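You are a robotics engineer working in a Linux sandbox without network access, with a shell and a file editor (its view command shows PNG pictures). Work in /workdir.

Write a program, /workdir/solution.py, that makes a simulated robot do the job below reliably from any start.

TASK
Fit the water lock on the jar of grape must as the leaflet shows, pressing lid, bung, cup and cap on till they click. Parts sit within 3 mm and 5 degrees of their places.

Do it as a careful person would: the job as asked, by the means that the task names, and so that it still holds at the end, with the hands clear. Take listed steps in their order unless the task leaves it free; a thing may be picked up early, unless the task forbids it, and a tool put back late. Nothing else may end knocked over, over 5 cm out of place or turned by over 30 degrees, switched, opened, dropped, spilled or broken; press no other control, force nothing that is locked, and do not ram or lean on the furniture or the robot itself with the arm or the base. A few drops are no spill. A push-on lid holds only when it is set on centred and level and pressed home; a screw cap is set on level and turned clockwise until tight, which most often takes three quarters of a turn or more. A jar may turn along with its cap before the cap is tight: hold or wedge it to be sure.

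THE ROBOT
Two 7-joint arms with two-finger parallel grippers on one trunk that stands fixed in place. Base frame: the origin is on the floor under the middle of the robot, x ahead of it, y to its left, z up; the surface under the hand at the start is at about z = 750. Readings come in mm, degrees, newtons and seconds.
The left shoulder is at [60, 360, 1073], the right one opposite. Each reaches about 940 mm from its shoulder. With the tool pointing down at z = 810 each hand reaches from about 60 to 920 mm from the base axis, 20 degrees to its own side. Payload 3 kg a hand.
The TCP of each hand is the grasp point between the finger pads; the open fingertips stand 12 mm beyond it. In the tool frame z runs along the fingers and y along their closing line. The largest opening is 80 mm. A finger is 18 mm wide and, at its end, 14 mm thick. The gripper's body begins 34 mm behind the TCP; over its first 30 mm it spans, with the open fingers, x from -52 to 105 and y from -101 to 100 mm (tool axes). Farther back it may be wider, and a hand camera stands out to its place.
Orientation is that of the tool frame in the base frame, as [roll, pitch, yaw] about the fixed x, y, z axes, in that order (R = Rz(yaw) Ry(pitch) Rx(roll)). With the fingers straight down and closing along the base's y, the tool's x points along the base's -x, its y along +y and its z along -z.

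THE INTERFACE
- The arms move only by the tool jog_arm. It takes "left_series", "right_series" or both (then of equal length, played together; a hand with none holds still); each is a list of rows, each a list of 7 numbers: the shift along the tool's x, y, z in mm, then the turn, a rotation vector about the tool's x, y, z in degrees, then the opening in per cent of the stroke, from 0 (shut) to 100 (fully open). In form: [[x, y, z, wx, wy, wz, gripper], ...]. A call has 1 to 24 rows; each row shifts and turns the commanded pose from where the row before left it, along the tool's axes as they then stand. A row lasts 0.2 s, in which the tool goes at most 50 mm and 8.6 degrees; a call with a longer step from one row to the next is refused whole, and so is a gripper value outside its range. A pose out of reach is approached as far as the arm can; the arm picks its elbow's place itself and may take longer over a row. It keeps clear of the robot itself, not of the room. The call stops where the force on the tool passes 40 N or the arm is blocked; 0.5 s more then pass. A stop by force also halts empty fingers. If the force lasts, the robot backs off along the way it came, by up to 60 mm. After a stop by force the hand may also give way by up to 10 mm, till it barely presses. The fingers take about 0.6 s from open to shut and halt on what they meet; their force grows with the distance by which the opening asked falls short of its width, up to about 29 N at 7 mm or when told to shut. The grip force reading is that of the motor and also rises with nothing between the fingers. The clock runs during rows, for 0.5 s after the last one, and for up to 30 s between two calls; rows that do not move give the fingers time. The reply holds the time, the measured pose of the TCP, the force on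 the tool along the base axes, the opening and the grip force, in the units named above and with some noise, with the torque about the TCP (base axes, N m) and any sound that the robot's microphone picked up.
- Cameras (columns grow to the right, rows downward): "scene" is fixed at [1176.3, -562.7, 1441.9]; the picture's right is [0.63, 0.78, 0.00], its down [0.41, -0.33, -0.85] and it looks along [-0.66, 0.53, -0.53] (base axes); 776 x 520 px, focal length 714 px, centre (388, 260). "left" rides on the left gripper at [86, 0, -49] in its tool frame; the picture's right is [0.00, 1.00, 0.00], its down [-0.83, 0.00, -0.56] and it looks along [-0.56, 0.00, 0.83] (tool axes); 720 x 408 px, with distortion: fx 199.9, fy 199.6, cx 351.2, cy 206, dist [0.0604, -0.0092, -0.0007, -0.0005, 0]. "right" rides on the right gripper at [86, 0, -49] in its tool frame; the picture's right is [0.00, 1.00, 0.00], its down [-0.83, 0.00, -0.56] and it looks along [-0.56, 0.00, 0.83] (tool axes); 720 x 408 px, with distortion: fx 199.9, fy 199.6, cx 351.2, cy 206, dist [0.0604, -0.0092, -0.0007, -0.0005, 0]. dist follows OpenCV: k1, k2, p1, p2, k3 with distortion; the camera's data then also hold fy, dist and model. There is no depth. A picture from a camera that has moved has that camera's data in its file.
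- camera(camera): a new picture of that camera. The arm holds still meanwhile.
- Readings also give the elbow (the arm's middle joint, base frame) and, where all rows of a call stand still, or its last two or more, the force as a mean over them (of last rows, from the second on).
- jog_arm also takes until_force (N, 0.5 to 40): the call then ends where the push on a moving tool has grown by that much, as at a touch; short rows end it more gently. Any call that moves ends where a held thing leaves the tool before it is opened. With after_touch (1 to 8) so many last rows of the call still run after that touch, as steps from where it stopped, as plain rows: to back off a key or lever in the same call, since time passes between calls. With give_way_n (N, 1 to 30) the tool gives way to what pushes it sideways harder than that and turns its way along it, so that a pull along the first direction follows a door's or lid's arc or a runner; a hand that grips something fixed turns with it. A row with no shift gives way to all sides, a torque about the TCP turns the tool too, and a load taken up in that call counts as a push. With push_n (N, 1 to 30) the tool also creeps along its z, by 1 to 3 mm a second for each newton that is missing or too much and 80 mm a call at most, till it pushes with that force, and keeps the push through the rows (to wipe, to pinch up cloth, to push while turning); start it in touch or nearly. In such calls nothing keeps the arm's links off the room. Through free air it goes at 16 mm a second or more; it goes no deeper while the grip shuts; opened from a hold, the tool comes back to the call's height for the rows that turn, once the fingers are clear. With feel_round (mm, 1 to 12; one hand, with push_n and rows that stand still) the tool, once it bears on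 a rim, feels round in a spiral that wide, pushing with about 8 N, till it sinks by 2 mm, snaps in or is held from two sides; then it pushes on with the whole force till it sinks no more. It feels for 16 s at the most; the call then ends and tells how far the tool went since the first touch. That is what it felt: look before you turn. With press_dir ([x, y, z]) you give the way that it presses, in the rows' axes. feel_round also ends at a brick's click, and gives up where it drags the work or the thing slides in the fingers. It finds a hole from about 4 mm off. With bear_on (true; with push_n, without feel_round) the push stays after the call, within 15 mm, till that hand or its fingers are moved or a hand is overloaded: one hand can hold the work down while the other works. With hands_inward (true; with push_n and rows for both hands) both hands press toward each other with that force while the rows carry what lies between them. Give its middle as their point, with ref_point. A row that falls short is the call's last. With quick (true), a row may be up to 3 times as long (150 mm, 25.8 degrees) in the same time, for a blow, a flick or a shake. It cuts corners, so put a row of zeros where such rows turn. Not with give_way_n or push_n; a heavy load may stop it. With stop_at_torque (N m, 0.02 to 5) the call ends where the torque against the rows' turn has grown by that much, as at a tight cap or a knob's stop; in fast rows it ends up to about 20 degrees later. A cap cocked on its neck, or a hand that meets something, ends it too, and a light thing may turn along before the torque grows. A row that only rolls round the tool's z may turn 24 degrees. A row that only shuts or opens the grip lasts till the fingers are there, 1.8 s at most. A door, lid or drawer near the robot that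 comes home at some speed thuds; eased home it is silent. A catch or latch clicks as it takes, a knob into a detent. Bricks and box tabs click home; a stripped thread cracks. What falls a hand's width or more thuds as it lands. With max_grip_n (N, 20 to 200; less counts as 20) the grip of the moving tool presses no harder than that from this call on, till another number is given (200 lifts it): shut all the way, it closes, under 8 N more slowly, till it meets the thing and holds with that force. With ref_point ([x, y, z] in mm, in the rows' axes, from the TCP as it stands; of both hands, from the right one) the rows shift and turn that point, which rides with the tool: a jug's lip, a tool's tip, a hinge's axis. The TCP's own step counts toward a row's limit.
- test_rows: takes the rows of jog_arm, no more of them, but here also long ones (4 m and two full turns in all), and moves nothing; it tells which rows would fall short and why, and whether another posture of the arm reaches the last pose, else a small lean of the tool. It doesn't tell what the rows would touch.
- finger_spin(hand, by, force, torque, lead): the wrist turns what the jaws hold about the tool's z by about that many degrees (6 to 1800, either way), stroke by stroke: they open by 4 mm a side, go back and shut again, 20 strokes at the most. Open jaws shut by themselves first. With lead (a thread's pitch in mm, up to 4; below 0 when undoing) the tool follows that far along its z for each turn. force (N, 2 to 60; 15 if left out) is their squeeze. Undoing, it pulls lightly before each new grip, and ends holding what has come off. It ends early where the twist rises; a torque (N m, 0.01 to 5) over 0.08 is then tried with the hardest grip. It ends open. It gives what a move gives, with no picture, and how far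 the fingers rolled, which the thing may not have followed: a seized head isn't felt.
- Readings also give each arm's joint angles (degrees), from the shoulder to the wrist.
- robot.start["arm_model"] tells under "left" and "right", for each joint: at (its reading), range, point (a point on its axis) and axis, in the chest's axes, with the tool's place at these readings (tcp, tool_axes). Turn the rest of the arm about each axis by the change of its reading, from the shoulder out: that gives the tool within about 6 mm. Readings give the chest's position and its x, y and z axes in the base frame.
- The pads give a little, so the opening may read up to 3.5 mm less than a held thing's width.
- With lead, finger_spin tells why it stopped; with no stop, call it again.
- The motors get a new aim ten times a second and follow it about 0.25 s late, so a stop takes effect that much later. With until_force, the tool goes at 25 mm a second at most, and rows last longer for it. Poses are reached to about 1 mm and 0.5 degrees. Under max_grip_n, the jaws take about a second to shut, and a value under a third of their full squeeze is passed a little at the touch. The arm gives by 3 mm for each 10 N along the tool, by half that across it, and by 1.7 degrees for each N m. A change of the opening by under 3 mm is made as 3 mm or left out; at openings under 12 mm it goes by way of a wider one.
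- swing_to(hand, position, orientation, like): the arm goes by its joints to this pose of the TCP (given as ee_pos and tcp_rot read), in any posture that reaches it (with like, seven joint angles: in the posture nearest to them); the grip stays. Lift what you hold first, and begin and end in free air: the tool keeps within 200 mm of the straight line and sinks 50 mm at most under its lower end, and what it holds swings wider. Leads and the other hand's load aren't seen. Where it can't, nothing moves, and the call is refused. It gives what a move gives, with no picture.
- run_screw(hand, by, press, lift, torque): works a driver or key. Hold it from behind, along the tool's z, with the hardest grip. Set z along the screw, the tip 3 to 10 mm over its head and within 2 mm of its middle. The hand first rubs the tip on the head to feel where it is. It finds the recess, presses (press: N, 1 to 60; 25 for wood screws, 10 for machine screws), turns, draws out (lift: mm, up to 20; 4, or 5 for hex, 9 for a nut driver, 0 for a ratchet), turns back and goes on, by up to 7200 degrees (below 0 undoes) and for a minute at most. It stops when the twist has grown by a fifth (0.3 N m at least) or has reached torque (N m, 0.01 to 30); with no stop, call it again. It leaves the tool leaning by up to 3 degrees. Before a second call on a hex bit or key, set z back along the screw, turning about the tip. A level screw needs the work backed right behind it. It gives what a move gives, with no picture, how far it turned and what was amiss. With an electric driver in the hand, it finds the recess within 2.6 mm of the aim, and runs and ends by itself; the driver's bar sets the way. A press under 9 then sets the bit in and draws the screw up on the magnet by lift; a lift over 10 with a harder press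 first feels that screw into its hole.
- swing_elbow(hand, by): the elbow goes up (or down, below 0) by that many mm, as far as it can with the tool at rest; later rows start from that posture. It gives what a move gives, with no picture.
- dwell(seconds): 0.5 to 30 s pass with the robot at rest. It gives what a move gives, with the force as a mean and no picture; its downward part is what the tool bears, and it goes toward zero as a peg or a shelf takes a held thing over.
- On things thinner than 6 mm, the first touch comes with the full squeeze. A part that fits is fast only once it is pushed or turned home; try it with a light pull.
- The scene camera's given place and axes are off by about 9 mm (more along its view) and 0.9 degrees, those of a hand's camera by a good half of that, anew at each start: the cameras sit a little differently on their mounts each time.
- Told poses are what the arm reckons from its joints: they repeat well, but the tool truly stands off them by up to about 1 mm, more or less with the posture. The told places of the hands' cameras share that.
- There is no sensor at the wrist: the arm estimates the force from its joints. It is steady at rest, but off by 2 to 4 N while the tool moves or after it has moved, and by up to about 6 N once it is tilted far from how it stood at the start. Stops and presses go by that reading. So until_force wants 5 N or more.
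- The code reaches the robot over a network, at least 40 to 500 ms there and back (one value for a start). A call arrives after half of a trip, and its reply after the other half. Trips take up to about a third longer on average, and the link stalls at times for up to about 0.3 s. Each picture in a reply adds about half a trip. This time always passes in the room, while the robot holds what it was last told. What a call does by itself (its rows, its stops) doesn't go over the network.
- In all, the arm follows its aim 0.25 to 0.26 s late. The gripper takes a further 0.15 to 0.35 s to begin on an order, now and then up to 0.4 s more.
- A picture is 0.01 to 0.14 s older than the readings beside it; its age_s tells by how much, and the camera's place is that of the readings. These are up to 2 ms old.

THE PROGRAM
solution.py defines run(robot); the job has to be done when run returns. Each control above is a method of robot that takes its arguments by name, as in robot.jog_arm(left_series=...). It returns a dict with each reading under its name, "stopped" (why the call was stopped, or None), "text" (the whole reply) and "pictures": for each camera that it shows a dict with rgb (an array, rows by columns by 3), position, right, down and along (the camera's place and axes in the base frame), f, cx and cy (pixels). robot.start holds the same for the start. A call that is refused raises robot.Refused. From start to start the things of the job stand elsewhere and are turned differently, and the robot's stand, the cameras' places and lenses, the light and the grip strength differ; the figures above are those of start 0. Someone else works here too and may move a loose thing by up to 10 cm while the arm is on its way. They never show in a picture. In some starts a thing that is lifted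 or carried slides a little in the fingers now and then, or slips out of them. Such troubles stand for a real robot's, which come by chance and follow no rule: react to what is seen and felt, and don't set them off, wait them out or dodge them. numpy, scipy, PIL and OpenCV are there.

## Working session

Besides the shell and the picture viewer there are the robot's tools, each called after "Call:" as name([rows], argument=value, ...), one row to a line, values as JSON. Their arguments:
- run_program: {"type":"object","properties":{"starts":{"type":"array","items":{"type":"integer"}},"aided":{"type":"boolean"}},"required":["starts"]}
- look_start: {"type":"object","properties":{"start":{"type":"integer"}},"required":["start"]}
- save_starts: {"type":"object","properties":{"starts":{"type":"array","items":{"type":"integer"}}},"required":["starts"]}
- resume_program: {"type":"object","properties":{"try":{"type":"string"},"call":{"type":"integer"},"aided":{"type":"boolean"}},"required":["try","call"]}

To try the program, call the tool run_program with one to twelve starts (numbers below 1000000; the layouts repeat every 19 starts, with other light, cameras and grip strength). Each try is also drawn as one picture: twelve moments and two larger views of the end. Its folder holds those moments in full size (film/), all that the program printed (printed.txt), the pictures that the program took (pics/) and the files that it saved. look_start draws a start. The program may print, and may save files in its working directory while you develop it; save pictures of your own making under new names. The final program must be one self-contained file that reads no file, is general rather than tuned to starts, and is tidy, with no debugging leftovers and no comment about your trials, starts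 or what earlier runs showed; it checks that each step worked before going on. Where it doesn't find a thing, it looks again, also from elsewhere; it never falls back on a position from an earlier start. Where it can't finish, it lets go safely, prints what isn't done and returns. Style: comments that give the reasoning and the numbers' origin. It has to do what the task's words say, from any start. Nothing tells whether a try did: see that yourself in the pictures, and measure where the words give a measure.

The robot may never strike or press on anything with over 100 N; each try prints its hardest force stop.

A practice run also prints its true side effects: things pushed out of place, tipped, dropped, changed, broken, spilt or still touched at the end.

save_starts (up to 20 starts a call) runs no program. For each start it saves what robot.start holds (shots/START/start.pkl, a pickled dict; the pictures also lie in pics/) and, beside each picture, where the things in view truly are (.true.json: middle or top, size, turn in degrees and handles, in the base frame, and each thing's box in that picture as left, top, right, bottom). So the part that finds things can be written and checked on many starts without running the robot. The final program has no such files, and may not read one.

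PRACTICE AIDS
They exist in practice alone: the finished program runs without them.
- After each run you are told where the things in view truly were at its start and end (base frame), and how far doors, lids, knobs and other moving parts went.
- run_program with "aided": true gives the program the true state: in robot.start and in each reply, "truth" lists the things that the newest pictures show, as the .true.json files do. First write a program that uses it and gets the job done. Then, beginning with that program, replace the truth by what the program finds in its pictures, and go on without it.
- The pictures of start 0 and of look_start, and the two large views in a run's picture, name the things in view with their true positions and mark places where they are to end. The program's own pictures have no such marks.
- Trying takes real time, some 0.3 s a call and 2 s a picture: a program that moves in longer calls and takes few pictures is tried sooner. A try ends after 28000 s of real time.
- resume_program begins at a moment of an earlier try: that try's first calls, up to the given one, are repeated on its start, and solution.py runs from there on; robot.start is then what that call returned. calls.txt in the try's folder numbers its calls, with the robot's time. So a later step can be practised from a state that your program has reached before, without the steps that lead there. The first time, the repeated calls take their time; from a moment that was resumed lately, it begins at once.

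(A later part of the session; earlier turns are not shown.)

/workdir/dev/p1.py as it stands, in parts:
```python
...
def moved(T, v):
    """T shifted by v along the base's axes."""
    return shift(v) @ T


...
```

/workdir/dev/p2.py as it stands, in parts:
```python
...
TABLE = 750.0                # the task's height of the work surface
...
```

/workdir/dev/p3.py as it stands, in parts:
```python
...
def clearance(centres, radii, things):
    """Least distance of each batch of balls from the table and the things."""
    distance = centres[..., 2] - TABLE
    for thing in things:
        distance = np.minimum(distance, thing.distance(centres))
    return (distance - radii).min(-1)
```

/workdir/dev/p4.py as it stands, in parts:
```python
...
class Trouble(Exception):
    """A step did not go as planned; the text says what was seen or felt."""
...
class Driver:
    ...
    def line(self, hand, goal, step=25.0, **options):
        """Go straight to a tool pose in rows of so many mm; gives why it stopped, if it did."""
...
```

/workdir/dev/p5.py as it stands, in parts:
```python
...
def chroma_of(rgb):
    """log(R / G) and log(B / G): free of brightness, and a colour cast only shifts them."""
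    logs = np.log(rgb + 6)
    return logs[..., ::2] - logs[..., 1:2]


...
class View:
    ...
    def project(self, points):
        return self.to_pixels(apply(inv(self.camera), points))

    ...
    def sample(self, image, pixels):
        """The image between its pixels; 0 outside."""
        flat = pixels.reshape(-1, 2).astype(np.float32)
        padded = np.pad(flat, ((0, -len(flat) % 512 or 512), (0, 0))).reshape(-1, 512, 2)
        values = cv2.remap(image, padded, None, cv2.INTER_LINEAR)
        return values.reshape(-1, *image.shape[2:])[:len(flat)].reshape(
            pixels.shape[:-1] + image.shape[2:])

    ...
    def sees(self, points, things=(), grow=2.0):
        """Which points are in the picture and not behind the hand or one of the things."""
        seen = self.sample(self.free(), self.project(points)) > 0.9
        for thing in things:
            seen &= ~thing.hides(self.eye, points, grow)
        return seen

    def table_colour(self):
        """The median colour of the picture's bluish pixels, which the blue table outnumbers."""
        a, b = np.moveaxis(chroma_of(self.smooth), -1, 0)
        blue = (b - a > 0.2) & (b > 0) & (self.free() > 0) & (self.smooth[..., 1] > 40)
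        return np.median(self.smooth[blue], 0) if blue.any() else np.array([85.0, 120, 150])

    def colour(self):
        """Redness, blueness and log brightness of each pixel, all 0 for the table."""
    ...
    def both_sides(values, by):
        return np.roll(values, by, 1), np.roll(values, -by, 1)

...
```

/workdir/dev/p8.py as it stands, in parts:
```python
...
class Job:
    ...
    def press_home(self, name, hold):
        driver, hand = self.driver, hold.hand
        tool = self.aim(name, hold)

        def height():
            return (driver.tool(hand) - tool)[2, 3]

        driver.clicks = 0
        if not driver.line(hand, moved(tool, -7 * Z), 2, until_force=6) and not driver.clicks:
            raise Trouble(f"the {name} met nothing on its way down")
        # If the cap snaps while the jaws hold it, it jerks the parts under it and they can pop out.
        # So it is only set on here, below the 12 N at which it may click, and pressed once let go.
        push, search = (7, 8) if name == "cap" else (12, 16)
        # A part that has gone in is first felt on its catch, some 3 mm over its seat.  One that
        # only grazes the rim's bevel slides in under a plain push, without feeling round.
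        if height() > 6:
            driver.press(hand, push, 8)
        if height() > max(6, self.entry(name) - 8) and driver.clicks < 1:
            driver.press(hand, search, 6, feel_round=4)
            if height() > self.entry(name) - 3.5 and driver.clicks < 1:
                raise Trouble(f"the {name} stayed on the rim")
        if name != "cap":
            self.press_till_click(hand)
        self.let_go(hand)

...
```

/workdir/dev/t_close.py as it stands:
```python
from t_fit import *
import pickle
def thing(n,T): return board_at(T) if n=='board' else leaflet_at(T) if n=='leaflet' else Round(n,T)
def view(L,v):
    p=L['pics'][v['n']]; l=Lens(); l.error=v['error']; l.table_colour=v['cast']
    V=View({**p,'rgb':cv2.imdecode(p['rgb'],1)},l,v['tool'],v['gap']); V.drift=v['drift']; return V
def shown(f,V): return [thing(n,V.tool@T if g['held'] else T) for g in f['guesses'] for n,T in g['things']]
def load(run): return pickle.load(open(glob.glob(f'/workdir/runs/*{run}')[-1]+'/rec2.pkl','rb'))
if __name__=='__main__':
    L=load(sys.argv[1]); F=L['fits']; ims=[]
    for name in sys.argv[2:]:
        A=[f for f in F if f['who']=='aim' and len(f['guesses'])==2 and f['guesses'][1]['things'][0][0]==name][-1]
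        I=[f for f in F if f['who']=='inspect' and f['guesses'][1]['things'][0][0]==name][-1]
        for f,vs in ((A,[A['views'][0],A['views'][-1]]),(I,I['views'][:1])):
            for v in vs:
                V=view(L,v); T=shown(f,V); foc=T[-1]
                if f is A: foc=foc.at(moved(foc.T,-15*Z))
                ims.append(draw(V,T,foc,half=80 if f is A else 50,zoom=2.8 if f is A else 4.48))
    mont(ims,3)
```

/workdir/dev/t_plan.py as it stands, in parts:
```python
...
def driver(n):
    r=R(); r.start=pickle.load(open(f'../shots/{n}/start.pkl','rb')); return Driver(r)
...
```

```bash
cd /workdir/dev; cat p1.py p5.py
```

```text
"""Fit the water lock on the jar of grape must.

The leaflet's order: lid on the jar, bung into the lid's collar, the cup's stem into the bung,
bell (closed end up) into the cup, cap on the cup.  All but the bell are pressed till they click.

Every part is round, so each is modelled as a few coaxial tubes.  The same models serve to
measure a part (their edges are fitted to the hand cameras' pictures), to tell what hides what,
and to keep the hand and arm clear.  Units are mm, degrees, newtons and pixels; a pose is a
4 x 4 matrix, in the base frame unless said otherwise.
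"""
import contextlib
import itertools
from collections import namedtuple

import cv2
import numpy as np
from scipy import linalg, ndimage
from scipy.spatial.transform import Rotation

# ------------------------------------------------------------------------------------ geometry

X, Y, Z = np.eye(3)


def unit(v):
    return v / np.maximum(np.linalg.norm(v, axis=-1, keepdims=True), 1e-9)


def pose(rotation=np.eye(3), position=(0, 0, 0)):
    rotation, position = np.asarray(rotation, float), np.asarray(position, float)
    T = np.zeros(np.broadcast_shapes(rotation.shape[:-2], position.shape[:-1]) + (4, 4))
    T[..., :3, :3], T[..., :3, 3], T[..., 3, 3] = rotation, position, 1
    return T


def shift(v):
    return pose(position=v)


def turn(axis, degrees):
    """The pose that turns about an axis through the origin; degrees may be an array."""
    angle = np.radians(np.asarray(degrees, float))[..., None, None]
    K = np.cross(np.eye(3), axis)
    return pose(np.eye(3) + np.sin(angle) * K + (1 - np.cos(angle)) * (K @ K))


def moved(T, v):
    """T shifted by v along the base's axes."""
    return shift(v) @ T


def apply(T, points):
    return points @ np.swapaxes(T[..., :3, :3], -1, -2) + T[..., None, :3, 3]


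inv = np.linalg.inv


def angle_between(a, b):
    return np.degrees(np.arccos(np.clip(np.sum(unit(a) * unit(b), -1), -1, 1)))


def tool_down(yaw, tilt):
    """Fingers down, camera toward the robot at yaw 0; a tilt above 0 lowers the camera's side."""
    return turn(Z, yaw) @ pose(np.diag([-1.0, 1, -1])) @ turn(Y, -np.asarray(tilt, float))


def roll_pitch_yaw(T):
    """The robot's three angles for a pose.  The yaw is taken off first, so that they also hold
    where the pitch is 90 degrees."""
    yaw = np.arctan2(T[1, 0], T[0, 0])
    R = turn(Z, -np.degrees(yaw)) @ T
    return np.degrees([np.arctan2(-R[1, 2], R[1, 1]), np.arctan2(-R[2, 0], R[0, 0]), yaw]).tolist()


def blend(A, B, count):
    """count poses evenly along the straight way from A (left out) to B."""
    u = np.arange(1, count + 1)[:, None] / count
    w = Rotation.from_matrix(A[:3, :3].T @ B[:3, :3]).as_rotvec()
    return pose(A[:3, :3] @ Rotation.from_rotvec(u * w).as_matrix(),
                A[:3, 3] + u * (B[:3, 3] - A[:3, 3]))


def gap_between(A, B):
    """How far two poses lie apart: (mm, degrees)."""
    return (np.linalg.norm(A[:3, 3] - B[:3, 3]),
            np.degrees(Rotation.from_matrix(A[:3, :3].T @ B[:3, :3]).magnitude()))


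def ring(radius, z, count=16):
    a = np.linspace(0, 2 * np.pi, count, endpoint=False)
    return np.column_stack([radius * np.cos(a), radius * np.sin(a), np.full(count, z)])


def disc(radius, z):
    return np.vstack([ring(radius * k / 3, z, 6 * k) for k in (1, 2, 3)])
# ------------------------------------------------------------------------------------ pictures


def chroma_of(rgb):
    """log(R / G) and log(B / G): free of brightness, and a colour cast only shifts them."""
    logs = np.log(rgb + 6)
    return logs[..., ::2] - logs[..., 1:2]


def ramp(value, zero, one):
    return np.clip((value - zero) / (one - zero), 0, 1)


class Lens:
    """What is learnt about one camera: how it truly sits on its mount, and its colour cast."""

    def __init__(self):
        self.error = np.eye(4)                  # the true camera in the told camera's frame
        # A hand camera is off by some 4 mm across its view, twice that along it, and 0.6 degrees.
        self.information = np.diag(1 / np.r_[4, 4, 8, np.radians([0.6] * 3)] ** 2)
        self.table_colour = None


class View:
    """One picture with its camera.  Cameras have x to the right, y down and z along the view."""

    def __init__(self, picture, lens, tool=None, gap=80.0):
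        self.rgb = picture["rgb"].astype(np.float32)
        self.smooth = cv2.GaussianBlur(self.rgb, (0, 0), 0.7)
        self.size = np.array(self.rgb.shape[1::-1])
        axes = np.column_stack([picture[key] for key in ("right", "down", "along")])
        self.told = pose(Rotation.from_matrix(axes).as_matrix(), picture["position"])
        self.focal = np.array([picture["f"], picture.get("fy", picture["f"])])
        self.centre = np.array([picture["cx"], picture["cy"]])
        self.dist = np.array(picture.get("dist", np.zeros(5)), float)
        self.lens, self.tool, self.gap = lens, tool, gap
        self.drift = np.eye(4)                  # the arm's own small error in this one posture
        self.load = []                          # what the hand holds, once that is measured
        self.cache = {}

    @property
    def camera(self):
        return self.told @ self.drift @ self.lens.error

    @property
    def eye(self):
        return self.camera[:3, 3]

    def holding(self, part):
        """A held part in the base frame.  A soft one is squashed between the pads as far as the
        opening tells; the pads' own give is some 1.7 mm of that."""
        squash = min(1, (self.gap + 1.7) / (2 * BAND[part.name][0]))
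        return part.at(self.tool @ np.diag([1, squash, 1, 1]) @ part.T)

    def to_pixels(self, p):
        """Pixels of points in the camera's frame (OpenCV's lens model)."""
        k1, k2, p1, p2, k3 = self.dist
        x, y = np.moveaxis(p[..., :2] / np.maximum(p[..., 2:], 1e-3), -1, 0)
        r2 = x * x + y * y
        # The model folds back far outside the picture, so it is cut off there.
        radial = np.where(r2 < 4.5, 1 + r2 * (k1 + r2 * (k2 + r2 * k3)), 2)
        bent = np.stack([x * radial + 2 * p1 * x * y + p2 * (r2 + 2 * x * x),
                         y * radial + 2 * p2 * x * y + p1 * (r2 + 2 * y * y)], -1)
        return np.clip(self.centre + self.focal * bent, -3000, 3000)

    def project(self, points):
        return self.to_pixels(apply(inv(self.camera), points))

    def rays(self, pixels):
        K = np.array([[self.focal[0], 0, self.centre[0]], [0, self.focal[1], self.centre[1]], Z])
        flat = cv2.undistortPoints(np.array(pixels, float).reshape(-1, 1, 2), K, self.dist)[:, 0]
        return unit(np.column_stack([flat, np.ones(len(flat))])) @ self.camera[:3, :3].T

    def sample(self, image, pixels):
        """The image between its pixels; 0 outside."""
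        flat = pixels.reshape(-1, 2).astype(np.float32)
        padded = np.pad(flat, ((0, -len(flat) % 512 or 512), (0, 0))).reshape(-1, 512, 2)
        values = cv2.remap(image, padded, None, cv2.INTER_LINEAR)
        return values.reshape(-1, *image.shape[2:])[:len(flat)].reshape(
            pixels.shape[:-1] + image.shape[2:])

    def free(self):
        """1 where the picture shows more than its border and the hand's own fingers and body."""
        if "free" not in self.cache:
            mask = np.zeros(self.rgb.shape[:2], np.uint8)
            mask[3:-3, 3:-3] = 1
            if self.tool is not None:
                g = self.gap / 2
                pieces = [[(x, y, -33) for x in (-30, 22) for y in (-102, 102)]
                          + [(22, y, -60) for y in (-102, 102)]]
                for s in (-1, 1):
                    pieces.append(list(itertools.product((-9, 9), (s * g, s * (g + 14)), (12, -8))))
                    pieces.append([(x, s * y, z) for x in (-10.5, 10.5) for y, z in (
                        (g + 4, -6), (g + 15, 0), (g + 27, -22), (g + 27, -36), (g + 3, -36))])
                for piece in pieces:
                    hull = cv2.convexHull(self.project(apply(self.tool, np.array(piece, float)))
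                                          .round().astype(np.int32))
                    cv2.fillConvexPoly(mask, hull, 0)
                    cv2.polylines(mask, [hull], True, 0, 5)
            self.cache["free"] = mask.astype(np.float32)
        return self.cache["free"]

    def sees(self, points, things=(), grow=2.0):
        """Which points are in the picture and not behind the hand or one of the things."""
        seen = self.sample(self.free(), self.project(points)) > 0.9
        for thing in things:
            seen &= ~thing.hides(self.eye, points, grow)
        return seen

    def table_colour(self):
        """The median colour of the picture's bluish pixels, which the blue table outnumbers."""
        a, b = np.moveaxis(chroma_of(self.smooth), -1, 0)
        blue = (b - a > 0.2) & (b > 0) & (self.free() > 0) & (self.smooth[..., 1] > 40)
        return np.median(self.smooth[blue], 0) if blue.any() else np.array([85.0, 120, 150])

    def colour(self):
        """Redness, blueness and log brightness of each pixel, all 0 for the table."""
        if "colour" not in self.cache:
            table = self.table_colour()
            cast = table if self.lens.table_colour is None else self.lens.table_colour
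            bright = np.log((self.smooth.sum(-1) + 18) / (table.sum() + 18))
            red, blue = np.moveaxis(chroma_of(self.smooth) - chroma_of(cast), -1, 0)
            self.cache["colour"] = red, blue, bright
        return self.cache["colour"]

    def tint(self, name):
        """How well each pixel has a thing's colour, 0 to 1.

        Measured (redness, blueness): table (0, 0), lid and paper (0.23, -0.18), wood (0.41, -0.48),
        must (0.65, 0.03), bung (1.2, -0.31), cap (-0.5, -0.74), bell (-0.25, 0.4), the clear cup
        (0.11, -0.09) over the table and (0.22, -0.2) over wood.  The limits lie between these."""
        if name not in self.cache:
            a, b, bright = self.colour()
            self.cache[name] = {
                "jar": lambda: ramp(a, 0.36, 0.48) * ramp(a, 0.95, 0.8) * ramp(b, -0.2, -0.08)
                * ramp(bright, -0.7, -0.5),
                "bung": lambda: ramp(a, 0.72, 0.92) * ramp(a + b, 0.3, 0.5),
                "cap": lambda: ramp(-a - b, 0.3, 0.6) * ramp(-b, 0.15, 0.35),
                "bell": lambda: ramp(b - 0.5 * a, 0.17, 0.32) * ramp(a, 0.2, 0.1),
                "lid": lambda: ramp(np.hypot(a - 0.24, b + 0.2), 0.15, 0.08) * ramp(bright, -1.3, -0.9),
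                "cup": lambda: ramp(a - b, 0.06, 0.17) * ramp(a - b, 0.76, 0.54)
                * ramp(np.abs(a + b), 0.18, 0.09) * ramp(bright, -0.7, -0.4),
                "board": lambda: ramp(np.hypot(a - 0.45, b + 0.5), 0.3, 0.18),
                "table": lambda: ramp(np.hypot(a, b), 0.22, 0.12) * ramp(bright, -0.9, -0.6),
                "hole": lambda: ramp(cv2.GaussianBlur(bright, (0, 0), 4) - bright, 0.2, 0.5),
                "leaflet": lambda: ramp(np.hypot(a - 0.25, b + 0.19), 0.16, 0.09),
            }[name]().astype(np.float32)
        return self.cache[name]


# -------------------------------------------------------------------------- fitting the models


def match_edges(view, thing, things, reach):
    """Look for a thing's edges within reach pixels of where its pose puts them.

    Gives the visible edge points, their normals in the picture, how far along its normal each
    edge was found, how much each find counts (0 for none), and which points lie on the outline."""
    eye, focal = view.eye, view.focal[0]
    mm_per_pixel = np.linalg.norm(thing.middle - eye) / focal
    points, along, inset, dark = thing.edges(eye, np.clip(2.5 * mm_per_pixel, 1.5, 5))
    keep = view.sees(points, [t for t in things if t is not thing], 1.5 * mm_per_pixel)
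    keep &= ~thing.hides(eye, points, -0.2)
    points, along, inset, dark = points[keep], along[keep], inset[keep], dark[keep]
    if not len(points):
        return points, np.zeros((0, 2)), np.zeros(0), np.zeros(0), np.zeros(0, bool)
    pixels = view.project(points)
    tangent = unit(view.project(points + 0.3 * along) - pixels)
    normal = tangent[:, ::-1] * [1, -1]
    # Rays that pass the point on either side tell whether it is on the outline, and which way in.
    ahead, behind = (thing.hides(eye, eye + 3000 * view.rays(pixels + s * normal)) for s in (1, -1))
    inward = np.where(dark, 0, ahead.astype(int) - behind)

    pixels = view.project(points + inset)
    offsets = np.arange(-reach - 5, reach + 5.1, 0.5)
    across = pixels[:, None] + offsets[:, None] * normal[:, None]
    profile = np.mean([view.sample(view.smooth, across + s * tangent[:, None]) for s in (-1, 0, 1)], 0)

    def both_sides(values, by):
        return np.roll(values, by, 1), np.roll(values, -by, 1)

    step = np.subtract(*both_sides(profile, 1))
    # Shadows and highlights are grey steps, so a change of hue counts for more.
    strength = np.sqrt(np.mean(step ** 2, -1) + 2 * np.var(step, -1))
    grey = profile.mean(-1)
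    line_width = 3 if thing.name == "jar" else 1.2
    sides = both_sides(grey, int(np.clip(round(line_width / mm_per_pixel + 3), 4, 8)))
    ridge = (np.mean(sides, 0) - grey) * (np.minimum(*sides) > grey + 2)
    strength = np.where(dark[:, None], ridge / 2, strength)
    tint = view.sample(view.tint(thing.name), across)
    contrast = -inward[:, None] * np.subtract(*both_sides(tint, 4))
    trust = np.where(inward[:, None] != 0, 0.15 + contrast.clip(0), 1)
    before, after = both_sides(strength, 1)
    peak = (strength >= before) & (strength > after) & (np.abs(offsets) <= reach) & (strength > 1.5)
    score = peak * np.sqrt(strength.clip(0, 25)) * trust * np.exp(-(offsets / reach) ** 2)
    i = np.arange(len(points)), score.argmax(1)
    bend = np.minimum(before[i] + after[i] - 2 * strength[i], -1e-6)
    found = offsets[i[1]] + np.clip(0.25 * (before[i] - after[i]) / bend, -0.25, 0.25)
    weight = (score[i] > 0) * ramp(strength[i], 1, 5) * np.minimum(1, 0.25 + trust[i])
    outline = (inward != 0) | dark
    # Inner edges have one colour on both sides and are easily mixed up: they only fine-tune.
    return points, normal, found, weight * np.where(outline, 1, 0.4 * (reach < 3)), outline


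class Guess:
    """Things that move as one in a fit, and how far (mm, degrees) they may be from their poses.

    The poses of held things are in the tool frame."""

    def __init__(self, things, mm, degrees, held=False):
        self.things, self.held = list(things), held
        self.pivot = things[0].middle
        self.information = np.diag(1 / np.r_[np.broadcast_to(mm, 3),
                                             np.radians(np.broadcast_to(degrees, 3))] ** 2)
        self.change = np.zeros(6)
        self.seen, self.agreement = 0, 0.0      # outline points in view; the share that fit

    def seen_in(self, view):
        return [view.holding(thing) for thing in self.things] if self.held else self.things

    def step(self, change):
        pivot = self.pivot + self.change[:3]
        motion = shift(pivot) @ small_motion(change) @ shift(-pivot)
        self.things = [t.at(motion @ t.T) for t in self.things]
        self.change += change


def small_motion(change):
    return pose(Rotation.from_rotvec(change[3:]).as_matrix(), change[:3])


def fit(guesses, views, others=(), reaches=(5, 3, 2, 1.5), calibrate=False):
    """Move the guesses till their edges lie on those in the views (robust least squares).

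    With calibrate, the cameras' mounting errors are found as well and kept for later fits.  That
    needs views from hands that are turned differently; each may be off by the arm's own error."""
    lenses = list({id(view.lens): view.lens for view in views}.values()) if calibrate else []
    drifting = list(views) if calibrate else []
    drift_information = np.diag(np.repeat([1 / 0.4, 1 / np.radians(0.06)], 3) ** 2)
    priors = ([g.information for g in guesses] + [lens.information for lens in lenses]
              + [drift_information] * len(drifting))
    prior = linalg.block_diag(*priors)
    total = np.concatenate([g.change for g in guesses] + [np.zeros(6 * len(lenses + drifting))])
    for reach in reaches:
        rows, misses, weights, tally = [], [], [], np.zeros((len(guesses), 2))
        for v, view in enumerate(views):
            shown = [g.seen_in(view) for g in guesses]
            things = [*others, *view.load, *itertools.chain(*shown)]
            to_camera = inv(view.camera)
            for k, guess in enumerate(guesses):
                for thing in shown[k]:
                    points, normal, found, weight, outline = match_edges(view, thing, things, reach)
                    tally[k] += outline.sum(), np.sum(outline * weight * (np.abs(found) < 1))
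                    p = apply(to_camera, points)
                    # How far each point slides along its normal for a mm along the camera's axes.
                    slide = np.column_stack([np.sum((view.to_pixels(p + 0.1 * axis) - view.to_pixels(p))
                                                    * normal, 1) / 0.1 for axis in (X, Y, Z)])
                    frame = to_camera @ view.tool if guess.held else to_camera
                    own = slide @ frame[:3, :3]
                    lever = apply(inv(frame), p) - guess.pivot - guess.change[:3]
                    J = np.zeros((len(p), len(priors), 6))
                    J[:, k] = np.hstack([own, np.cross(lever, own)])
                    if calibrate:
                        of_camera = -np.hstack([slide, np.cross(p, slide)])
                        J[:, len(guesses) + lenses.index(view.lens)] = of_camera
                        J[:, len(guesses) + len(lenses) + v] = of_camera
                    rows.append(J.reshape(len(p), len(prior)))
                    misses.append(found)
                    weights.append(weight)
        J, miss, weight = np.vstack(rows), np.concatenate(misses), np.concatenate(weights)
        change = np.zeros(len(prior))
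        for scale in np.geomspace(reach, max(0.4, reach / 4), 5):
            # An edge is found to 0.3 px, but neighbours err alike: each counts as 1 px.
            w = weight / (1 + ((miss - J @ change) / scale) ** 2) ** 1.5
            information = prior + J.T @ (J * w[:, None])
            change = np.linalg.solve(information, J.T @ (w * miss) - prior @ total)
        total += change
        changes = iter(change.reshape(-1, 6))
        for guess, (seen, agreed) in zip(guesses, tally):
            guess.step(next(changes))
            guess.seen, guess.agreement = seen, agreed / max(seen, 1)
        for lens in lenses:
            lens.error = lens.error @ small_motion(next(changes))
        for view in drifting:
            view.drift = view.drift @ small_motion(next(changes))
    # The models are not exact, so a camera is never taken as known better than this.
    floor = np.diag(np.repeat([0.5, np.radians(0.1)], 3) ** 2)
    for k, lens in enumerate(lenses, len(guesses)):
        lens.information = inv(inv(information)[6 * k:6 * k + 6, 6 * k:6 * k + 6] + floor)


def track(things, views, others, degrees):
    """Fit things at rest to the newest of some close pictures, then to all of them, which tells
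    the depth.  If the things have moved, the older pictures are struck off.  Gives both guesses."""
    newest = Guess(things, (3, 3, 2), degrees)
    fit([newest], views[-1:], others, (8, 5, 3, 2))
    if np.linalg.norm(newest.change[:3]) > 3:
        del views[:-1]
    every = Guess(newest.things, (3, 3, 2), degrees)
    fit([every], views, others, (3, 2, 1.5))
    return newest, every
```

```bash
cd /workdir/dev; cat p6.py; python t_run.py 036_start2[0-5] | cut -c1-420 | grep -E "^036|cap |!!" ; python t_run.py 036_start26[0-46] | cut -c1-420 | grep -E "^036|cap |!!"
```

```text
# ------------------------------------------------------------------------------ finding things

MUST = BOARD + 107           # level of the must in the jar
AHEAD = np.array([650.0, 0, 0])      # a search begins where both arms reach best


def votes(name, views, things, points):
    """How well the points have a thing's colour, 0 to 1, in the views that see them."""
    flat = points.reshape(-1, 3)
    seen = np.array([view.sees(flat, things) for view in views])
    tint = np.array([view.sample(view.tint(name), view.project(flat)) for view in views])
    return ((seen * tint).sum(0) / (seen.sum(0) + 0.3)).reshape(points.shape[:-1])


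def slide(name, views, things, centre, half, cell, shapes):
    """Slide shapes over a square about the centre; gives the places and each shape's scores there.

    A shape is two sets of points: those that should have the thing's colour, those that shouldn't.
    Only on a thing itself do all views agree on its colour, so the votes are squared."""
    shapes = [[np.round(points / cell).astype(int) for points in shape] for shape in shapes]
    every = np.vstack([points for shape in shapes for points in shape])
    reach, levels, n = np.abs(every[:, :2]).max(), np.unique(every[:, 2]), int(half / cell)
    steps = np.arange(-n - reach, n + reach + 1) * cell
    grid = np.stack(np.meshgrid(centre[0] + steps, centre[1] + steps, levels * cell, indexing="ij"), -1)
    windows = np.lib.stride_tricks.sliding_window_view(
        votes(name, views, things, grid) ** 2, (2 * n + 1, 2 * n + 1), (0, 1))

    def mean(p):
        return windows[p[:, 0] + reach, p[:, 1] + reach, np.searchsorted(levels, p[:, 2])].mean(0)

    places = grid[reach:-reach, reach:-reach, 0].reshape(-1, 3) * [1, 1, 0]
    return places, np.array([(mean(inside) - mean(outside)).ravel() for inside, outside in shapes])


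def best_of(places, scores):
    shape, place = np.unravel_index(scores.argmax(), scores.shape)
    return shape, places[place], scores.max()


def find_jar(views, lidded):
    """The jar, by the pink disc of its must or by the lid on it; None if it is not seen."""
    name, z, radius = ("lid", BOARD + SEAT["lid"] + 13, 42) if lidded else ("jar", MUST, 50)
    _, place, score = best_of(*slide(name, views, [], AHEAD, 480, 5.0,
                                     [(disc(radius, z), ring(radius + 22, z))]))
    return Round("jar", shift(place + BOARD * Z)) if score > 0.2 else None


def find_board(views, things, near):
    def frame(grow):
        x, y = 130 + grow, 210 + grow
        return np.array([p for u in np.linspace(-0.9, 0.9, 9) for s in (-1, 1)
                         for p in ((u * x, s * y, BOARD), (s * x, u * y, BOARD))])

    turns = turn(Z, np.arange(-90, 90, 3))
    shape, place, score = best_of(*slide("board", views, things, near, 180, 4.0,
                                         [(apply(T, frame(-10)), apply(T, frame(10))) for T in turns]))
    return board_at(moved(turns[shape], place + TABLE * Z)) if score > 0.2 else None


def find_holder(views, things, board):
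    """The wooden peg on the board that the cup can stand in: a dark hole with wood all round."""
    top = BOARD + 28
    places, dark = slide("hole", views, things, board.middle, 220, 2.0, [(disc(3, top), ring(12, top))])
    likely = places[np.argsort(-dark[0])[:400]]
    wood = votes("board", views, things, likely[:, None] + ring(12, top)).mean(1)
    score = np.sort(dark[0])[::-1][:400] * (wood > 0.6)
    return Round("holder", shift(likely[score.argmax()] + BOARD * Z)) if score.max() > 0.1 else None


def find_leaflet(views, things, near):
    """The leaflet, by its white page.  The floor and the robot's stand are as colourless, but only
    the leaflet has bare table at both its ends."""
    def page(u, y):
        return [-134 * u, y, TABLE + 265 * u]

    across, ends = np.linspace(-195, 195, 9), (-226, 226)
    inside = np.array([page(u, y) for u in (0.04, 0.25, 0.5) for y in across])
    outside = np.array([[14, y, TABLE] for y in across]
                       + [page(u, y) for u in (0.04, 0.25, 0.5) for y in ends])
    beside = np.array([[x, y, TABLE] for x in (15, 0, -15, -30) for y in ends])
    turns = turn(Z, np.arange(0, 360, 4))
    (places, paper), (_, table) = (
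        slide(name, views, things, near, 520, 8.0, [(apply(T, yes), apply(T, no)) for T in turns])
        for name, yes, no in (("leaflet", inside, outside), ("table", beside, inside)))
    shape, place, score = best_of(places, paper + table / 2)
    return leaflet_at(moved(turns[shape], place + TABLE * Z)) if score > 0.5 else None


# Leans of a part's axis from upright at which it can rest: standing, propped on the board's edge,
# lying, upside down.
LEANS = {"lid": (0, 10, 155, 180), "bung": (0, 18, 72, 90, 180), "cup": (0, 78, 90, 102, 180),
         "bell": (0, 72, 90), "cap": (0, 18, 90)}
# The share of a part's outline that must be met in the pictures; the clear cup's edges are faint.
FOUND = {"lid": 0.55, "bung": 0.6, "cup": 0.42, "bell": 0.55, "cap": 0.6}


def resting_ways(name, leans, grounds):
    """The part in each way that it may rest, its middle over the origin."""
    ways = []
    for lean in leans:
        for yaw in np.linspace(0, 360, 1 + int(30 * np.sin(np.radians(lean))), endpoint=False):
            part = Round(name, turn(Z, yaw) @ turn(Y, lean))
            for ground in grounds:
                ways.append(part.at(moved(part.T, [*-part.middle[:2], ground - part.lowest()])))
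    return ways


# A part's lean when it lies on flat ground, and the middle of the length on which it then bears.
LYING = {"bung": (72, 12), "cup": (90, 52), "bell": (90, 20)}


def laid(part, lean, ground):
    """The part turned the shortest way to a lean and set on level ground."""
    hinge = unit(np.cross(Z, part.axis) + 1e-9 * Y)
    part = part.at(shift(part.middle) @ turn(hinge, lean - angle_between(part.axis, Z))
                   @ shift(-part.middle) @ part.T)
    return part.at(moved(part.T, (ground - part.lowest()) * Z))


def at_rest(part, board):
    """Where a part can only rest flat, that tells its lean and height better than pictures do."""
    lean = angle_between(part.axis, Z)
    if lean < 15 or lean > 174:
        flat, foot = 180 * (lean > 90), apply(part.T, ring(part.radius, part.height / 2))
    elif part.name in LYING and abs(lean - LYING[part.name][0]) < 8:
        flat, middle = LYING[part.name]
        foot = apply(part.T, np.outer([0, 2 * middle], Z))
        foot = np.linspace(*foot) if part.name != "cup" else np.linspace(*foot)[12:-12]
    else:
        return part
    outside = board.distance(np.vstack([foot.mean(0), foot]) * [1, 1, 0] + (BOARD - 4) * Z)
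    ground = BOARD if outside[0] < -2 else TABLE if outside.min() > 0 else np.inf
    return laid(part, flat, ground) if abs(part.lowest() - ground) < 5 else part


def teeters(part, board):
    """Whether a part lies on the board with its weight within 8 mm of the edge."""
    if part.name not in LYING or abs(part.axis[2]) > 0.1 or part.lowest() < BOARD - 3:
        return False
    weight = part.T[:3, 3] + LYING[part.name][1] * part.axis
    return board.distance(ring(8, BOARD - 4) + weight * [1, 1, 0]).max() > 0


def end_for_end(part, views, things):
    """Above 0 if the part is the other way round than posed, below 0 if not; 0 if no end is seen.

    The bell's and the cap's outlines are the same both ways round, so their ends are told apart
    by the shading: the inside is darker than the rim by 0.4 or more (log brightness) in the open
    end, and by 0.15 at most in the closed one.  Close views count for more."""
    (bore, radius), evidence = part.tubes[0, :2], 0
    for view in views if part.name in ("bell", "cap") else []:
        for h, sign in ((0, -1), (part.height, 1)):
            rim = apply(part.T, ring((bore + radius) / 2, h))
            inside = apply(part.T, disc(bore - 2.7, h))
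            sight = view.eye - rim.mean(0)
            if angle_between(sight, sign * part.axis) < 66 and view.sees(rim, things).all():
                rim, inside = (view.sample(view.colour()[2], view.project(p)) for p in (rim, inside))
                evidence += sign * (np.median(rim) - np.percentile(inside, 25) - 0.3) / (sight @ sight)
    return evidence


def right_way_round(part, views, things):
    return part.flipped() if end_for_end(part, views, things) > 0 else part


def find_near(ways, views, things, centre, half):
    """The part in one of these ways of resting near a place, by its colour and then its edges."""
    name, size = ways[0].name, np.hypot(ways[0].radius, ways[0].height / 2)
    # Points spread evenly through the part: the best pose is the one that fills most of the patch.
    body = np.vstack([ring(0.8 * r, h, 1 + int(r * r / 20)) for _, r, h0, h1 in ways[0].tubes
                      for h in np.arange(h0 + 1.5, h1, 3)])
    spots, scores = slide(name, views, things, centre, half, 2.0,
                          [(apply(way.T, body), ring(size + 12, way.middle[2])) for way in ways])
    guesses = []
    for k in np.argsort(-scores.max(1)):
        way = ways[k].at(moved(ways[k].T, spots[scores[k].argmax()]))
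        # The best few that differ in their lean or point well apart.
        if len(guesses) < 8 and not any(abs(way.axis[2] - g.things[0].axis[2]) < 1e-6 and
                                        angle_between(way.axis, g.things[0].axis) < 60
                                        for g in guesses):
            guesses.append(Guess([way], (5, 5, 3), 8))
    for guess in guesses:
        fit([guess], views, things, (4, 3, 2, 1.5))
    grounds = [way.lowest() for way in ways]
    resting = [g for g in guesses if min(grounds) - 4 < g.things[0].lowest() < max(grounds) + 5]
    best = max(resting, key=lambda guess: guess.agreement * (guess.seen > 25), default=None)
    return best.things[0] if best and best.agreement >= FOUND[name] and best.seen > 25 else None


def find_part(name, views, things, near):
    """A loose part on the table or the board: the three best patches of its colour are tried."""
    ways = resting_ways(name, LEANS[name], (TABLE, (TABLE + BOARD) / 2, BOARD))
    size = np.hypot(ways[0].radius, ways[0].height / 2)
    places, (score,) = slide(name, views, things, near, 440, 4.0, [
        (disc(0.8 * ways[0].radius, BOARD + 12), ring(size + 12, BOARD + 12))])
    for _ in range(3):
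        patch = places[score.argmax()]
        if score.max() < 0.1:
            break
        score[np.linalg.norm(places - patch, axis=1) < 40] = 0
        part = find_near(ways, views, things, patch, 26)
        if part:
            return part
    return None


def find_perched(name, views, stack):
    """A part that has come to rest on the stack: anywhere from its seat to the top, or on the lid."""
    top = max(thing.top[2] for thing in stack)
    grounds = list(np.linspace(BOARD + SEAT[name], top, 5)) + [BOARD + SEAT["lid"] + 13]
    ways = resting_ways(name, (0, 15, 35, 72, 90), grounds)
    part = find_near(ways, views, stack, stack[0].middle, 44)
    return part and right_way_round(part, views, stack)


def fit_in_hand(part, view, first):
    """Fit a held part (posed in the tool frame) to a picture; also tells whether it has shifted.

    One picture tells the depth poorly, and a highlight may pass for an edge, so the part is kept
    close to where it was unless it fits clearly better elsewhere.  Only the first picture may move
    it sideways: that shows where this camera sees the plane midway between the pads."""
    def tried(x, z, pitch, freedom, reaches):
        across, along, degrees = freedom
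        guess = Guess([part.at(shift([x, 0, z]) @ turn(Y, pitch) @ part.T)],
                      (across, 1 if first else 0.02, along), (0.02, degrees, 0.02), held=True)
        fit([guess], [view], reaches=reaches)
        return guess

    def merit(guess):
        return guess.agreement - 0.01 * min(sum(gap_between(guess.things[0].T, part.T)), 20)

    best = unmoved = tried(0, 0, 0, (0.4, 0.4, 0.6), (3, 2, 1.5))
    # A carried part slides along the fingers and turns a little; it goes further, and across them,
    # only as the jaws shut or when it is knocked.
    slides = itertools.product((0,), (-3, 0, 3, 6, 10), (-6, 0, 6))
    knocks = itertools.product((-6, 0, 6), (-6, 0, 6, 12), (-24, -12, 0, 12, 24))
    poor = (0.85 if first else 0.55) * FOUND[part.name]
    for starts, freedom, below in ((slides, (0.3, 2.5, 2), 0.85), (knocks, (2.5, 2.5, 4), poor)):
        if best.agreement < below:
            rival = max((tried(*start, freedom, (6, 4, 3, 2, 1.5)) for start in starts), key=merit)
            if merit(rival) > best.agreement + 0.07:
                best = rival
    return best, best is not unmoved
036_start213 layout 4 OK [0.0, 0.0, 0.0, 1.0, 0.0] take_stock 
   cap l c3.5 l-40 t[-1 -1 10]7[-1 -1 5]  aim(stack[1.8 3. ]) held[ 0.   0.2 -2.8]t-1 insp[-0.3  0.2  1.4]t1 press_from_above snap insp[-0.  -0.   0.5]t1
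036_start238 layout 10 OK [0.0, 0.0, 0.0, 0.0, 0.0] take_stock 
   cap l c0.1 l0 t[0 0 9]7[0 0 1]  aim(stack[-1.  -0.6]) insp[ 0.2 -0.2  0.9]t2 press_from_above snap insp[ 0.5 -0.3 -0.5]t2
036_start244 layout 16 OK [0.0, 0.0, 0.0, 1.4, 0.0] take_stock 
   cap l c0.0 l0 t[0 -1 1]  aim(stack[0.1 1.5]) insp[0.7 0.1 2.2]t1 press_from_above snap insp[0.1 0.  0.7]t1
036_start257 layout 10 OK [0.0, 0.0, 0.0, 0.0, 0.0] take_stock 
   cap l c0.1 l0 t[0 0 1]  aim(stack[-1.   0.8]) insp[0.5 0.3 0.8]t2 press_from_above snap insp[ 0.4 -0.  -0.5]t2
036_start258 layout 11 OK [0.0, 0.0, 0.0, 2.0, 1.4] take_stock 
   cup r c0.7 l-120 !!the cup is not where it was seen back_off take_stock 
   cap r c1.1 l20 t[0 0 2] snap aim(stack[ 0.4 -1.4]) insp[0.4 0.1 1.4]t1
036_start259 layout 12 OK [0.0, 0.0, 0.0, 1.0, 0.0] take_stock 
   bell r c1.0 l30  !!the jar was not where it had been seen held[ 1.1 -0.4 -0.8]t-4 SLID[0.9 1.2] find_jar_again back_off aim(stack[3.6 0.2]) held[-0.5 -0.2  1.4]t-6 SLID[4.5 2.6] held[-1.  -0.4  2.4]t-3 SLID[0.7 2.8] held[-1.3 -0.6  2. ]t-9 insp[ 0.4  1.3 -1.4]t0 true[0. 1.] 
   cap l c0.1 l0 t[0 0 11]7[0 0 11]F8[-2 0 2]  aim(stack[-0.2 -1. ])  SLID[2.4 0.6] insp[-0.  -0.3  1.5]t2 press_from_above snap insp[0.1 0.1 0.2]t1
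036_start260 layout 13 OK [0.0, 0.0, 0.0, 1.0, 1.0] take_stock 
   cap r c0.1 l0 t[0 1 1]  aim(stack[ 0.3 -0.5]) insp[0.4 0.2 1.4]t1 press_from_above snap insp[0.2 0.4 1.6]t1
036_start262 layout 15 OK [0.0, 0.0, 0.0, 1.4, 0.0] take_stock 
   cap l c0.1 l0 t[0 0 1]  aim(stack[1.5 0.8]) insp[0.2 0.  1.7]t1 press_from_above snap insp[ 0.1 -0.1 -0.1]t1
036_start263 layout 16 OK [0.0, 0.0, 0.0, 1.0, 0.0] take_stock 
   bell r c2.3 l50  !!a swing stopped (right hand): the held thing left the tool; the commanded pose is now the measured one back_off take_stock 
   cap l c0.0 l0 t[0 0 2]  aim(stack[-0.2  0. ]) insp[-0.1 -0.   1.5]t1 press_from_above snap insp[0.1 0.  0.5]t1
036_start264 layout 17 OK [0.0, 0.0, 0.0, 1.4, 0.0] take_stock 
   cap l c0.2 l10 !!the cap is not where it was seen back_off take_stock 
   cap r c0.1 l0 t[0 0 1]  aim(stack[-0.1 -0.1]) insp[-0.2  0.5  1.2]t2 press_from_above snap insp[ 0.1  0.3 -0.1]t2
036_start266 layout 0 OK [0.0, 0.0, 0.0, 1.0, 0.0] take_stock 
   cap l c0.0 l0 t[0 0 2]  aim(stack[-0.7 -0.7]) insp[ 0.7 -0.2  1.2]t2 press_from_above snap insp[ 0.5 -0.   0.4]t2
```

```bash
cd /workdir/dev; grep -n "\.rgb\|\.tint(\|\.colour()\|\.free()\|\.size\b\|\.cache" p*.py; cp -r /workdir/dev /tmp/dev_v3; python - <<'EOF'
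def edit(f,*pairs):
    s=open(f).read()
    for a,b in pairs:
        assert s.count(a)==1,a
        s=s.replace(a,b)
    open(f,'w').write(s)
edit('p5.py',
("""        self.rgb = picture["rgb"].astype(np.float32)
        self.smooth = cv2.GaussianBlur(self.rgb, (0, 0), 0.7)
        self.size = np.array(self.rgb.shape[1::-1])
""","""        self.smooth = cv2.GaussianBlur(picture["rgb"].astype(np.float32), (0, 0), 0.7)
"""),
("        self.cache = {}\n","        self.masks = {}                         # worked out when first needed; 0 to 255\n"),
('''        """1 where the picture shows more than its border and the hand's own fingers and body."""
        if "free" not in self.cache:
            mask = np.zeros(self.rgb.shape[:2], np.uint8)
            mask[3:-3, 3:-3] = 1
''','''        """Where the picture shows more than its border and the hand's own fingers and body."""
        if "free" not in self.masks:
            mask = self.masks["free"] = np.zeros(self.smooth.shape[:2], np.uint8)
            mask[3:-3, 3:-3] = 255
'''),
("""            self.cache["free"] = mask.astype(np.float32)
        return self.cache["free"]
""","""        return self.masks["free"]
"""),
("self.project(points)) > 0.9","self.project(points)) > 230"),
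("""        if "colour" not in self.cache:
            table = self.table_colour()
            cast = table if self.lens.table_colour is None else self.lens.table_colour
            bright = np.log((self.smooth.sum(-1) + 18) / (table.sum() + 18))
            red, blue = np.moveaxis(chroma_of(self.smooth) - chroma_of(cast), -1, 0)
            self.cache["colour"] = red, blue, bright
        return self.cache["colour"]

    def tint(self, name):
        \"\"\"How well each pixel has a thing's colour, 0 to 1.
""","""        table = self.table_colour()
        cast = table if self.lens.table_colour is None else self.lens.table_colour
        red, blue = np.moveaxis(chroma_of(self.smooth) - chroma_of(cast), -1, 0)
        return red, blue, np.log((self.smooth.sum(-1) + 18) / (table.sum() + 18))

    def tint(self, name, pixels):
        \"\"\"How well the pixels have a thing's colour, 0 to 1.
"""),
("""        if name not in self.cache:
            a, b, bright = self.colour()
            self.cache[name] = {""","""        if name not in self.masks:
            a, b, bright = self.colour()
            share = {"""),
("""            }[name]().astype(np.float32)
        return self.cache[name]
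""","""            }[name]()
            self.masks[name] = np.round(255 * share).astype(np.uint8)
        return self.sample(self.masks[name], pixels) / np.float32(255)
"""),
("    tint = view.sample(view.tint(thing.name), across)\n    contrast = -inward[:, None] * np.subtract(*both_sides(tint, 4))",
 "    contrast = -inward[:, None] * np.subtract(*both_sides(view.tint(thing.name, across), 4))"))
edit('p6.py',
("""    seen = np.array([view.sees(flat, things) for view in views])
    tint = np.array([view.sample(view.tint(name), view.project(flat)) for view in views])
""","""    seen = np.array([view.sees(flat, things) for view in views])
    tint = np.array([view.tint(name, view.project(flat)) for view in views])
"""),
("""                rim, inside = (view.sample(view.colour()[2], view.project(p)) for p in (rim, inside))
""","""                bright = view.colour()[2]
                rim, inside = (view.sample(bright, view.project(p)) for p in (rim, inside))
"""))
edit('p3.py',
("""    distance = centres[..., 2] - TABLE
""","""    if centres.size > 200000:                   # in halves, to keep the memory small
        return np.concatenate([clearance(half, radii, things) for half in np.array_split(centres, 2)])
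    distance = centres[..., 2] - TABLE
"""))
edit('p8.py',
("""        driver.clicks = 0
        if not driver.line(hand, moved(tool, -7 * Z), 2, until_force=6) and not driver.clicks:
            raise Trouble(f"the {name} met nothing on its way down")
        # If the cap snaps while the jaws hold it, it jerks the parts under it and they can pop out.
        # So it is only set on here, below the 12 N at which it may click, and pressed once let go.
        push, search = (7, 8) if name == "cap" else (12, 16)
""","""        # If the cap snaps while the jaws hold it, it jerks the parts under it and they can pop out.
        # So it is only set on here, below the 12 N at which it may click, and pressed once let go.
        row, push, search = (1, 7, 8) if name == "cap" else (2, 12, 16)
        driver.clicks = 0
        if not driver.line(hand, moved(tool, -7 * Z), row, until_force=6) and not driver.clicks:
            raise Trouble(f"the {name} met nothing on its way down")
"""))
EOF
awk 'length>104{print FILENAME": "FNR}' p[0-9].py; grep -n "def draw" -A14 t_fit.py; python t_mem.py 031_start246 1; cat t_find.py
```

```text
p5.py:28:        self.rgb = picture["rgb"].astype(np.float32)
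p5.py:29:        self.smooth = cv2.GaussianBlur(self.rgb, (0, 0), 0.7)
p5.py:30:        self.size = np.array(self.rgb.shape[1::-1])
p5.py:39:        self.cache = {}
p5.py:84:        if "free" not in self.cache:
p5.py:85:            mask = np.zeros(self.rgb.shape[:2], np.uint8)
p5.py:100:            self.cache["free"] = mask.astype(np.float32)
p5.py:101:        return self.cache["free"]
p5.py:105:        seen = self.sample(self.free(), self.project(points)) > 0.9
p5.py:113:        blue = (b - a > 0.2) & (b > 0) & (self.free() > 0) & (self.smooth[..., 1] > 40)
p5.py:118:        if "colour" not in self.cache:
p5.py:123:            self.cache["colour"] = red, blue, bright
p5.py:124:        return self.cache["colour"]
p5.py:132:        if name not in self.cache:
p5.py:133:            a, b, bright = self.colour()
p5.py:134:            self.cache[name] = {
p5.py:148:        return self.cache[name]
p5.py:190:    tint = view.sample(view.tint(thing.name), across)
p6.py:11:    tint = np.array([view.sample(view.tint(name), view.project(flat)) for view in views])
p6.py:157:                rim, inside = (view.sample(view.colour()[2], view.project(p)) for p in (rim, inside))
3:def draw(v,things,focus,half=40,zoom=4,reach=2):
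4-    c=v.project(focus.middle[None])[0]; 
5-    M=np.array([[zoom,0,zoom*(half-c[0])],[0,zoom,zoom*(half-c[1])]])
6-    im=cv2.warpAffine(v.rgb,M,(int(2*half*zoom),)*2,flags=cv2.INTER_CUBIC).clip(0,255).astype(np.uint8)
7-    for t in things:
8-        if t.name in('leaflet',) and t is not focus: continue
9-        P,n,f,w,o=match_edges(v,t,things,reach)
10-        if not len(P): continue
11-        for u,fi,wi in zip(v.project(P),f,w):
12-            cv2.circle(im,tuple((M@[*u,1]).round().astype(int)),1,(0,255,0) if wi>0.2 and abs(fi)<0.7 else (255,255,0) if wi>0.2 else (255,0,0),-1)
13-    return im
14-def truth_things(n):
15-    T=layout_truth(n); j=T['jar']; sg=np.sign(j['yaw'])
16-    out={'jar':Round('jar',shift([*j['centre'][:2],758])),'board':board_at(shift([j['centre'][0]+20*sg,j['centre'][1],750]))}
17-    out['holder']=Round('holder',shift(out['board'].middle+[-70*sg,120*sg,8]))
rss 162.576
direct lid                  19 MB   2.0 s
all_grips                   19 MB   0.0 s
   grips 98
takes all                   13 MB   1.4 s
free_places                 14 MB   0.3 s
find_part                   37 MB   1.4 s
direct bung                 20 MB   2.2 s
all_grips                   20 MB   0.0 s
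   grips 2028
takes all                   26 MB   2.9 s
free_places                  4 MB   0.1 s
find_part                   19 MB   2.1 s
direct cup                  78 MB   1.6 s
all_grips                   78 MB   0.1 s
   grips 2880
takes all                   37 MB   1.4 s
free_places                  4 MB   0.1 s
find_part                   60 MB   2.7 s
direct bell                 69 MB   2.9 s
all_grips                   69 MB   0.1 s
   grips 5137
takes all                   66 MB   4.7 s
free_places                  4 MB   0.1 s
find_part                   19 MB   1.8 s
direct cap                  21 MB   2.3 s
all_grips                   21 MB   0.0 s
   grips 1975
takes all                   26 MB   1.5 s
free_places                  4 MB   0.1 s
find_part                   21 MB   1.5 s
find_jar                    15 MB   0.1 s
find_board                  10 MB   0.1 s
find_leaflet                44 MB   0.5 s
find_perched                68 MB   2.4 s
view                         8 MB   0.0 s
rss 262.824
from t_fit import *
def detect(n,run,verbose=True):
    s,V,lens=views_of(run); V=V[:6]; T=layout_truth(n); tt=[time.time()]
    V0=[View(p,lens[c],None if c=='scene' else pose(Rotation.from_euler('xyz',s[c+'_tcp_rot'],degrees=True).as_matrix(),s[c+'_ee_pos'])) for c,p in s['pictures'].items()]
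    j0=find_jar(V0,False)
    for c in HANDS: lens[c].table_colour=np.median([v.table_colour() for v in V if v.name==c],0)
    jar=find_jar(V,False); board=find_board(V,[jar],jar.middle); tt.append(time.time())
    G=[Guess([jar],(10,10,1),.1),Guess([board],(10,10,.3),(.1,.1,3))]
    fit(G,V,reaches=(12,9,6,4,3,2),calibrate=True); jar,board=[g.things[0] for g in G]; tt.append(time.time())
    leaf=find_leaflet(V,[jar],jar.middle); tt.append(time.time())
    g=Guess([leaf],(10,10,1),(.5,.5,3)); fit([g],V,[jar],(6,4,3,2)); leaf=g.things[0]
    holder=find_holder(V,[jar,leaf],board); tt.append(time.time())
    P={k:find_part(k,V,[jar,leaf],jar.middle) for k in ORDER}; tt.append(time.time())
    if verbose:
        j=np.array(T['jar']['centre'])
        lc=apply(leaf.T,np.array([[-96.5,0,132]]))[0]
        print(n,'j0',None if j0 is None else (j0.middle-j)[:2].round(),'jar',(jar.middle-j).round(1),'%.2f %.2f'%(G[0].agreement,G[1].agreement),'leaf',(lc-T['leaflet']['centre']).round() if 'leaflet' in T else lc.round(),'%.2f'%g.agreement,'hold',holder and (holder.middle-board.middle).round()[:2],np.diff(tt).round(1))
        print('    ',*[f"{k}:None" if p is None else f"{k}{(p.middle-T[k]['centre']).round().astype(int)} {angle_between(p.axis,Z):.0f}/{T[k]['tilt']}" for k,p in P.items()],flush=True)
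    return s,V,dict(jar=jar,board=board,leaflet=leaf,holder=holder,**P)
if __name__=='__main__':
    out={}
    for n,run in survey_runs():
        s,V,S=detect(n,run); out[n%19]={k:v and v.T for k,v in S.items()}
    import pickle; pickle.dump(out,open('scenes.pkl','wb'))
```

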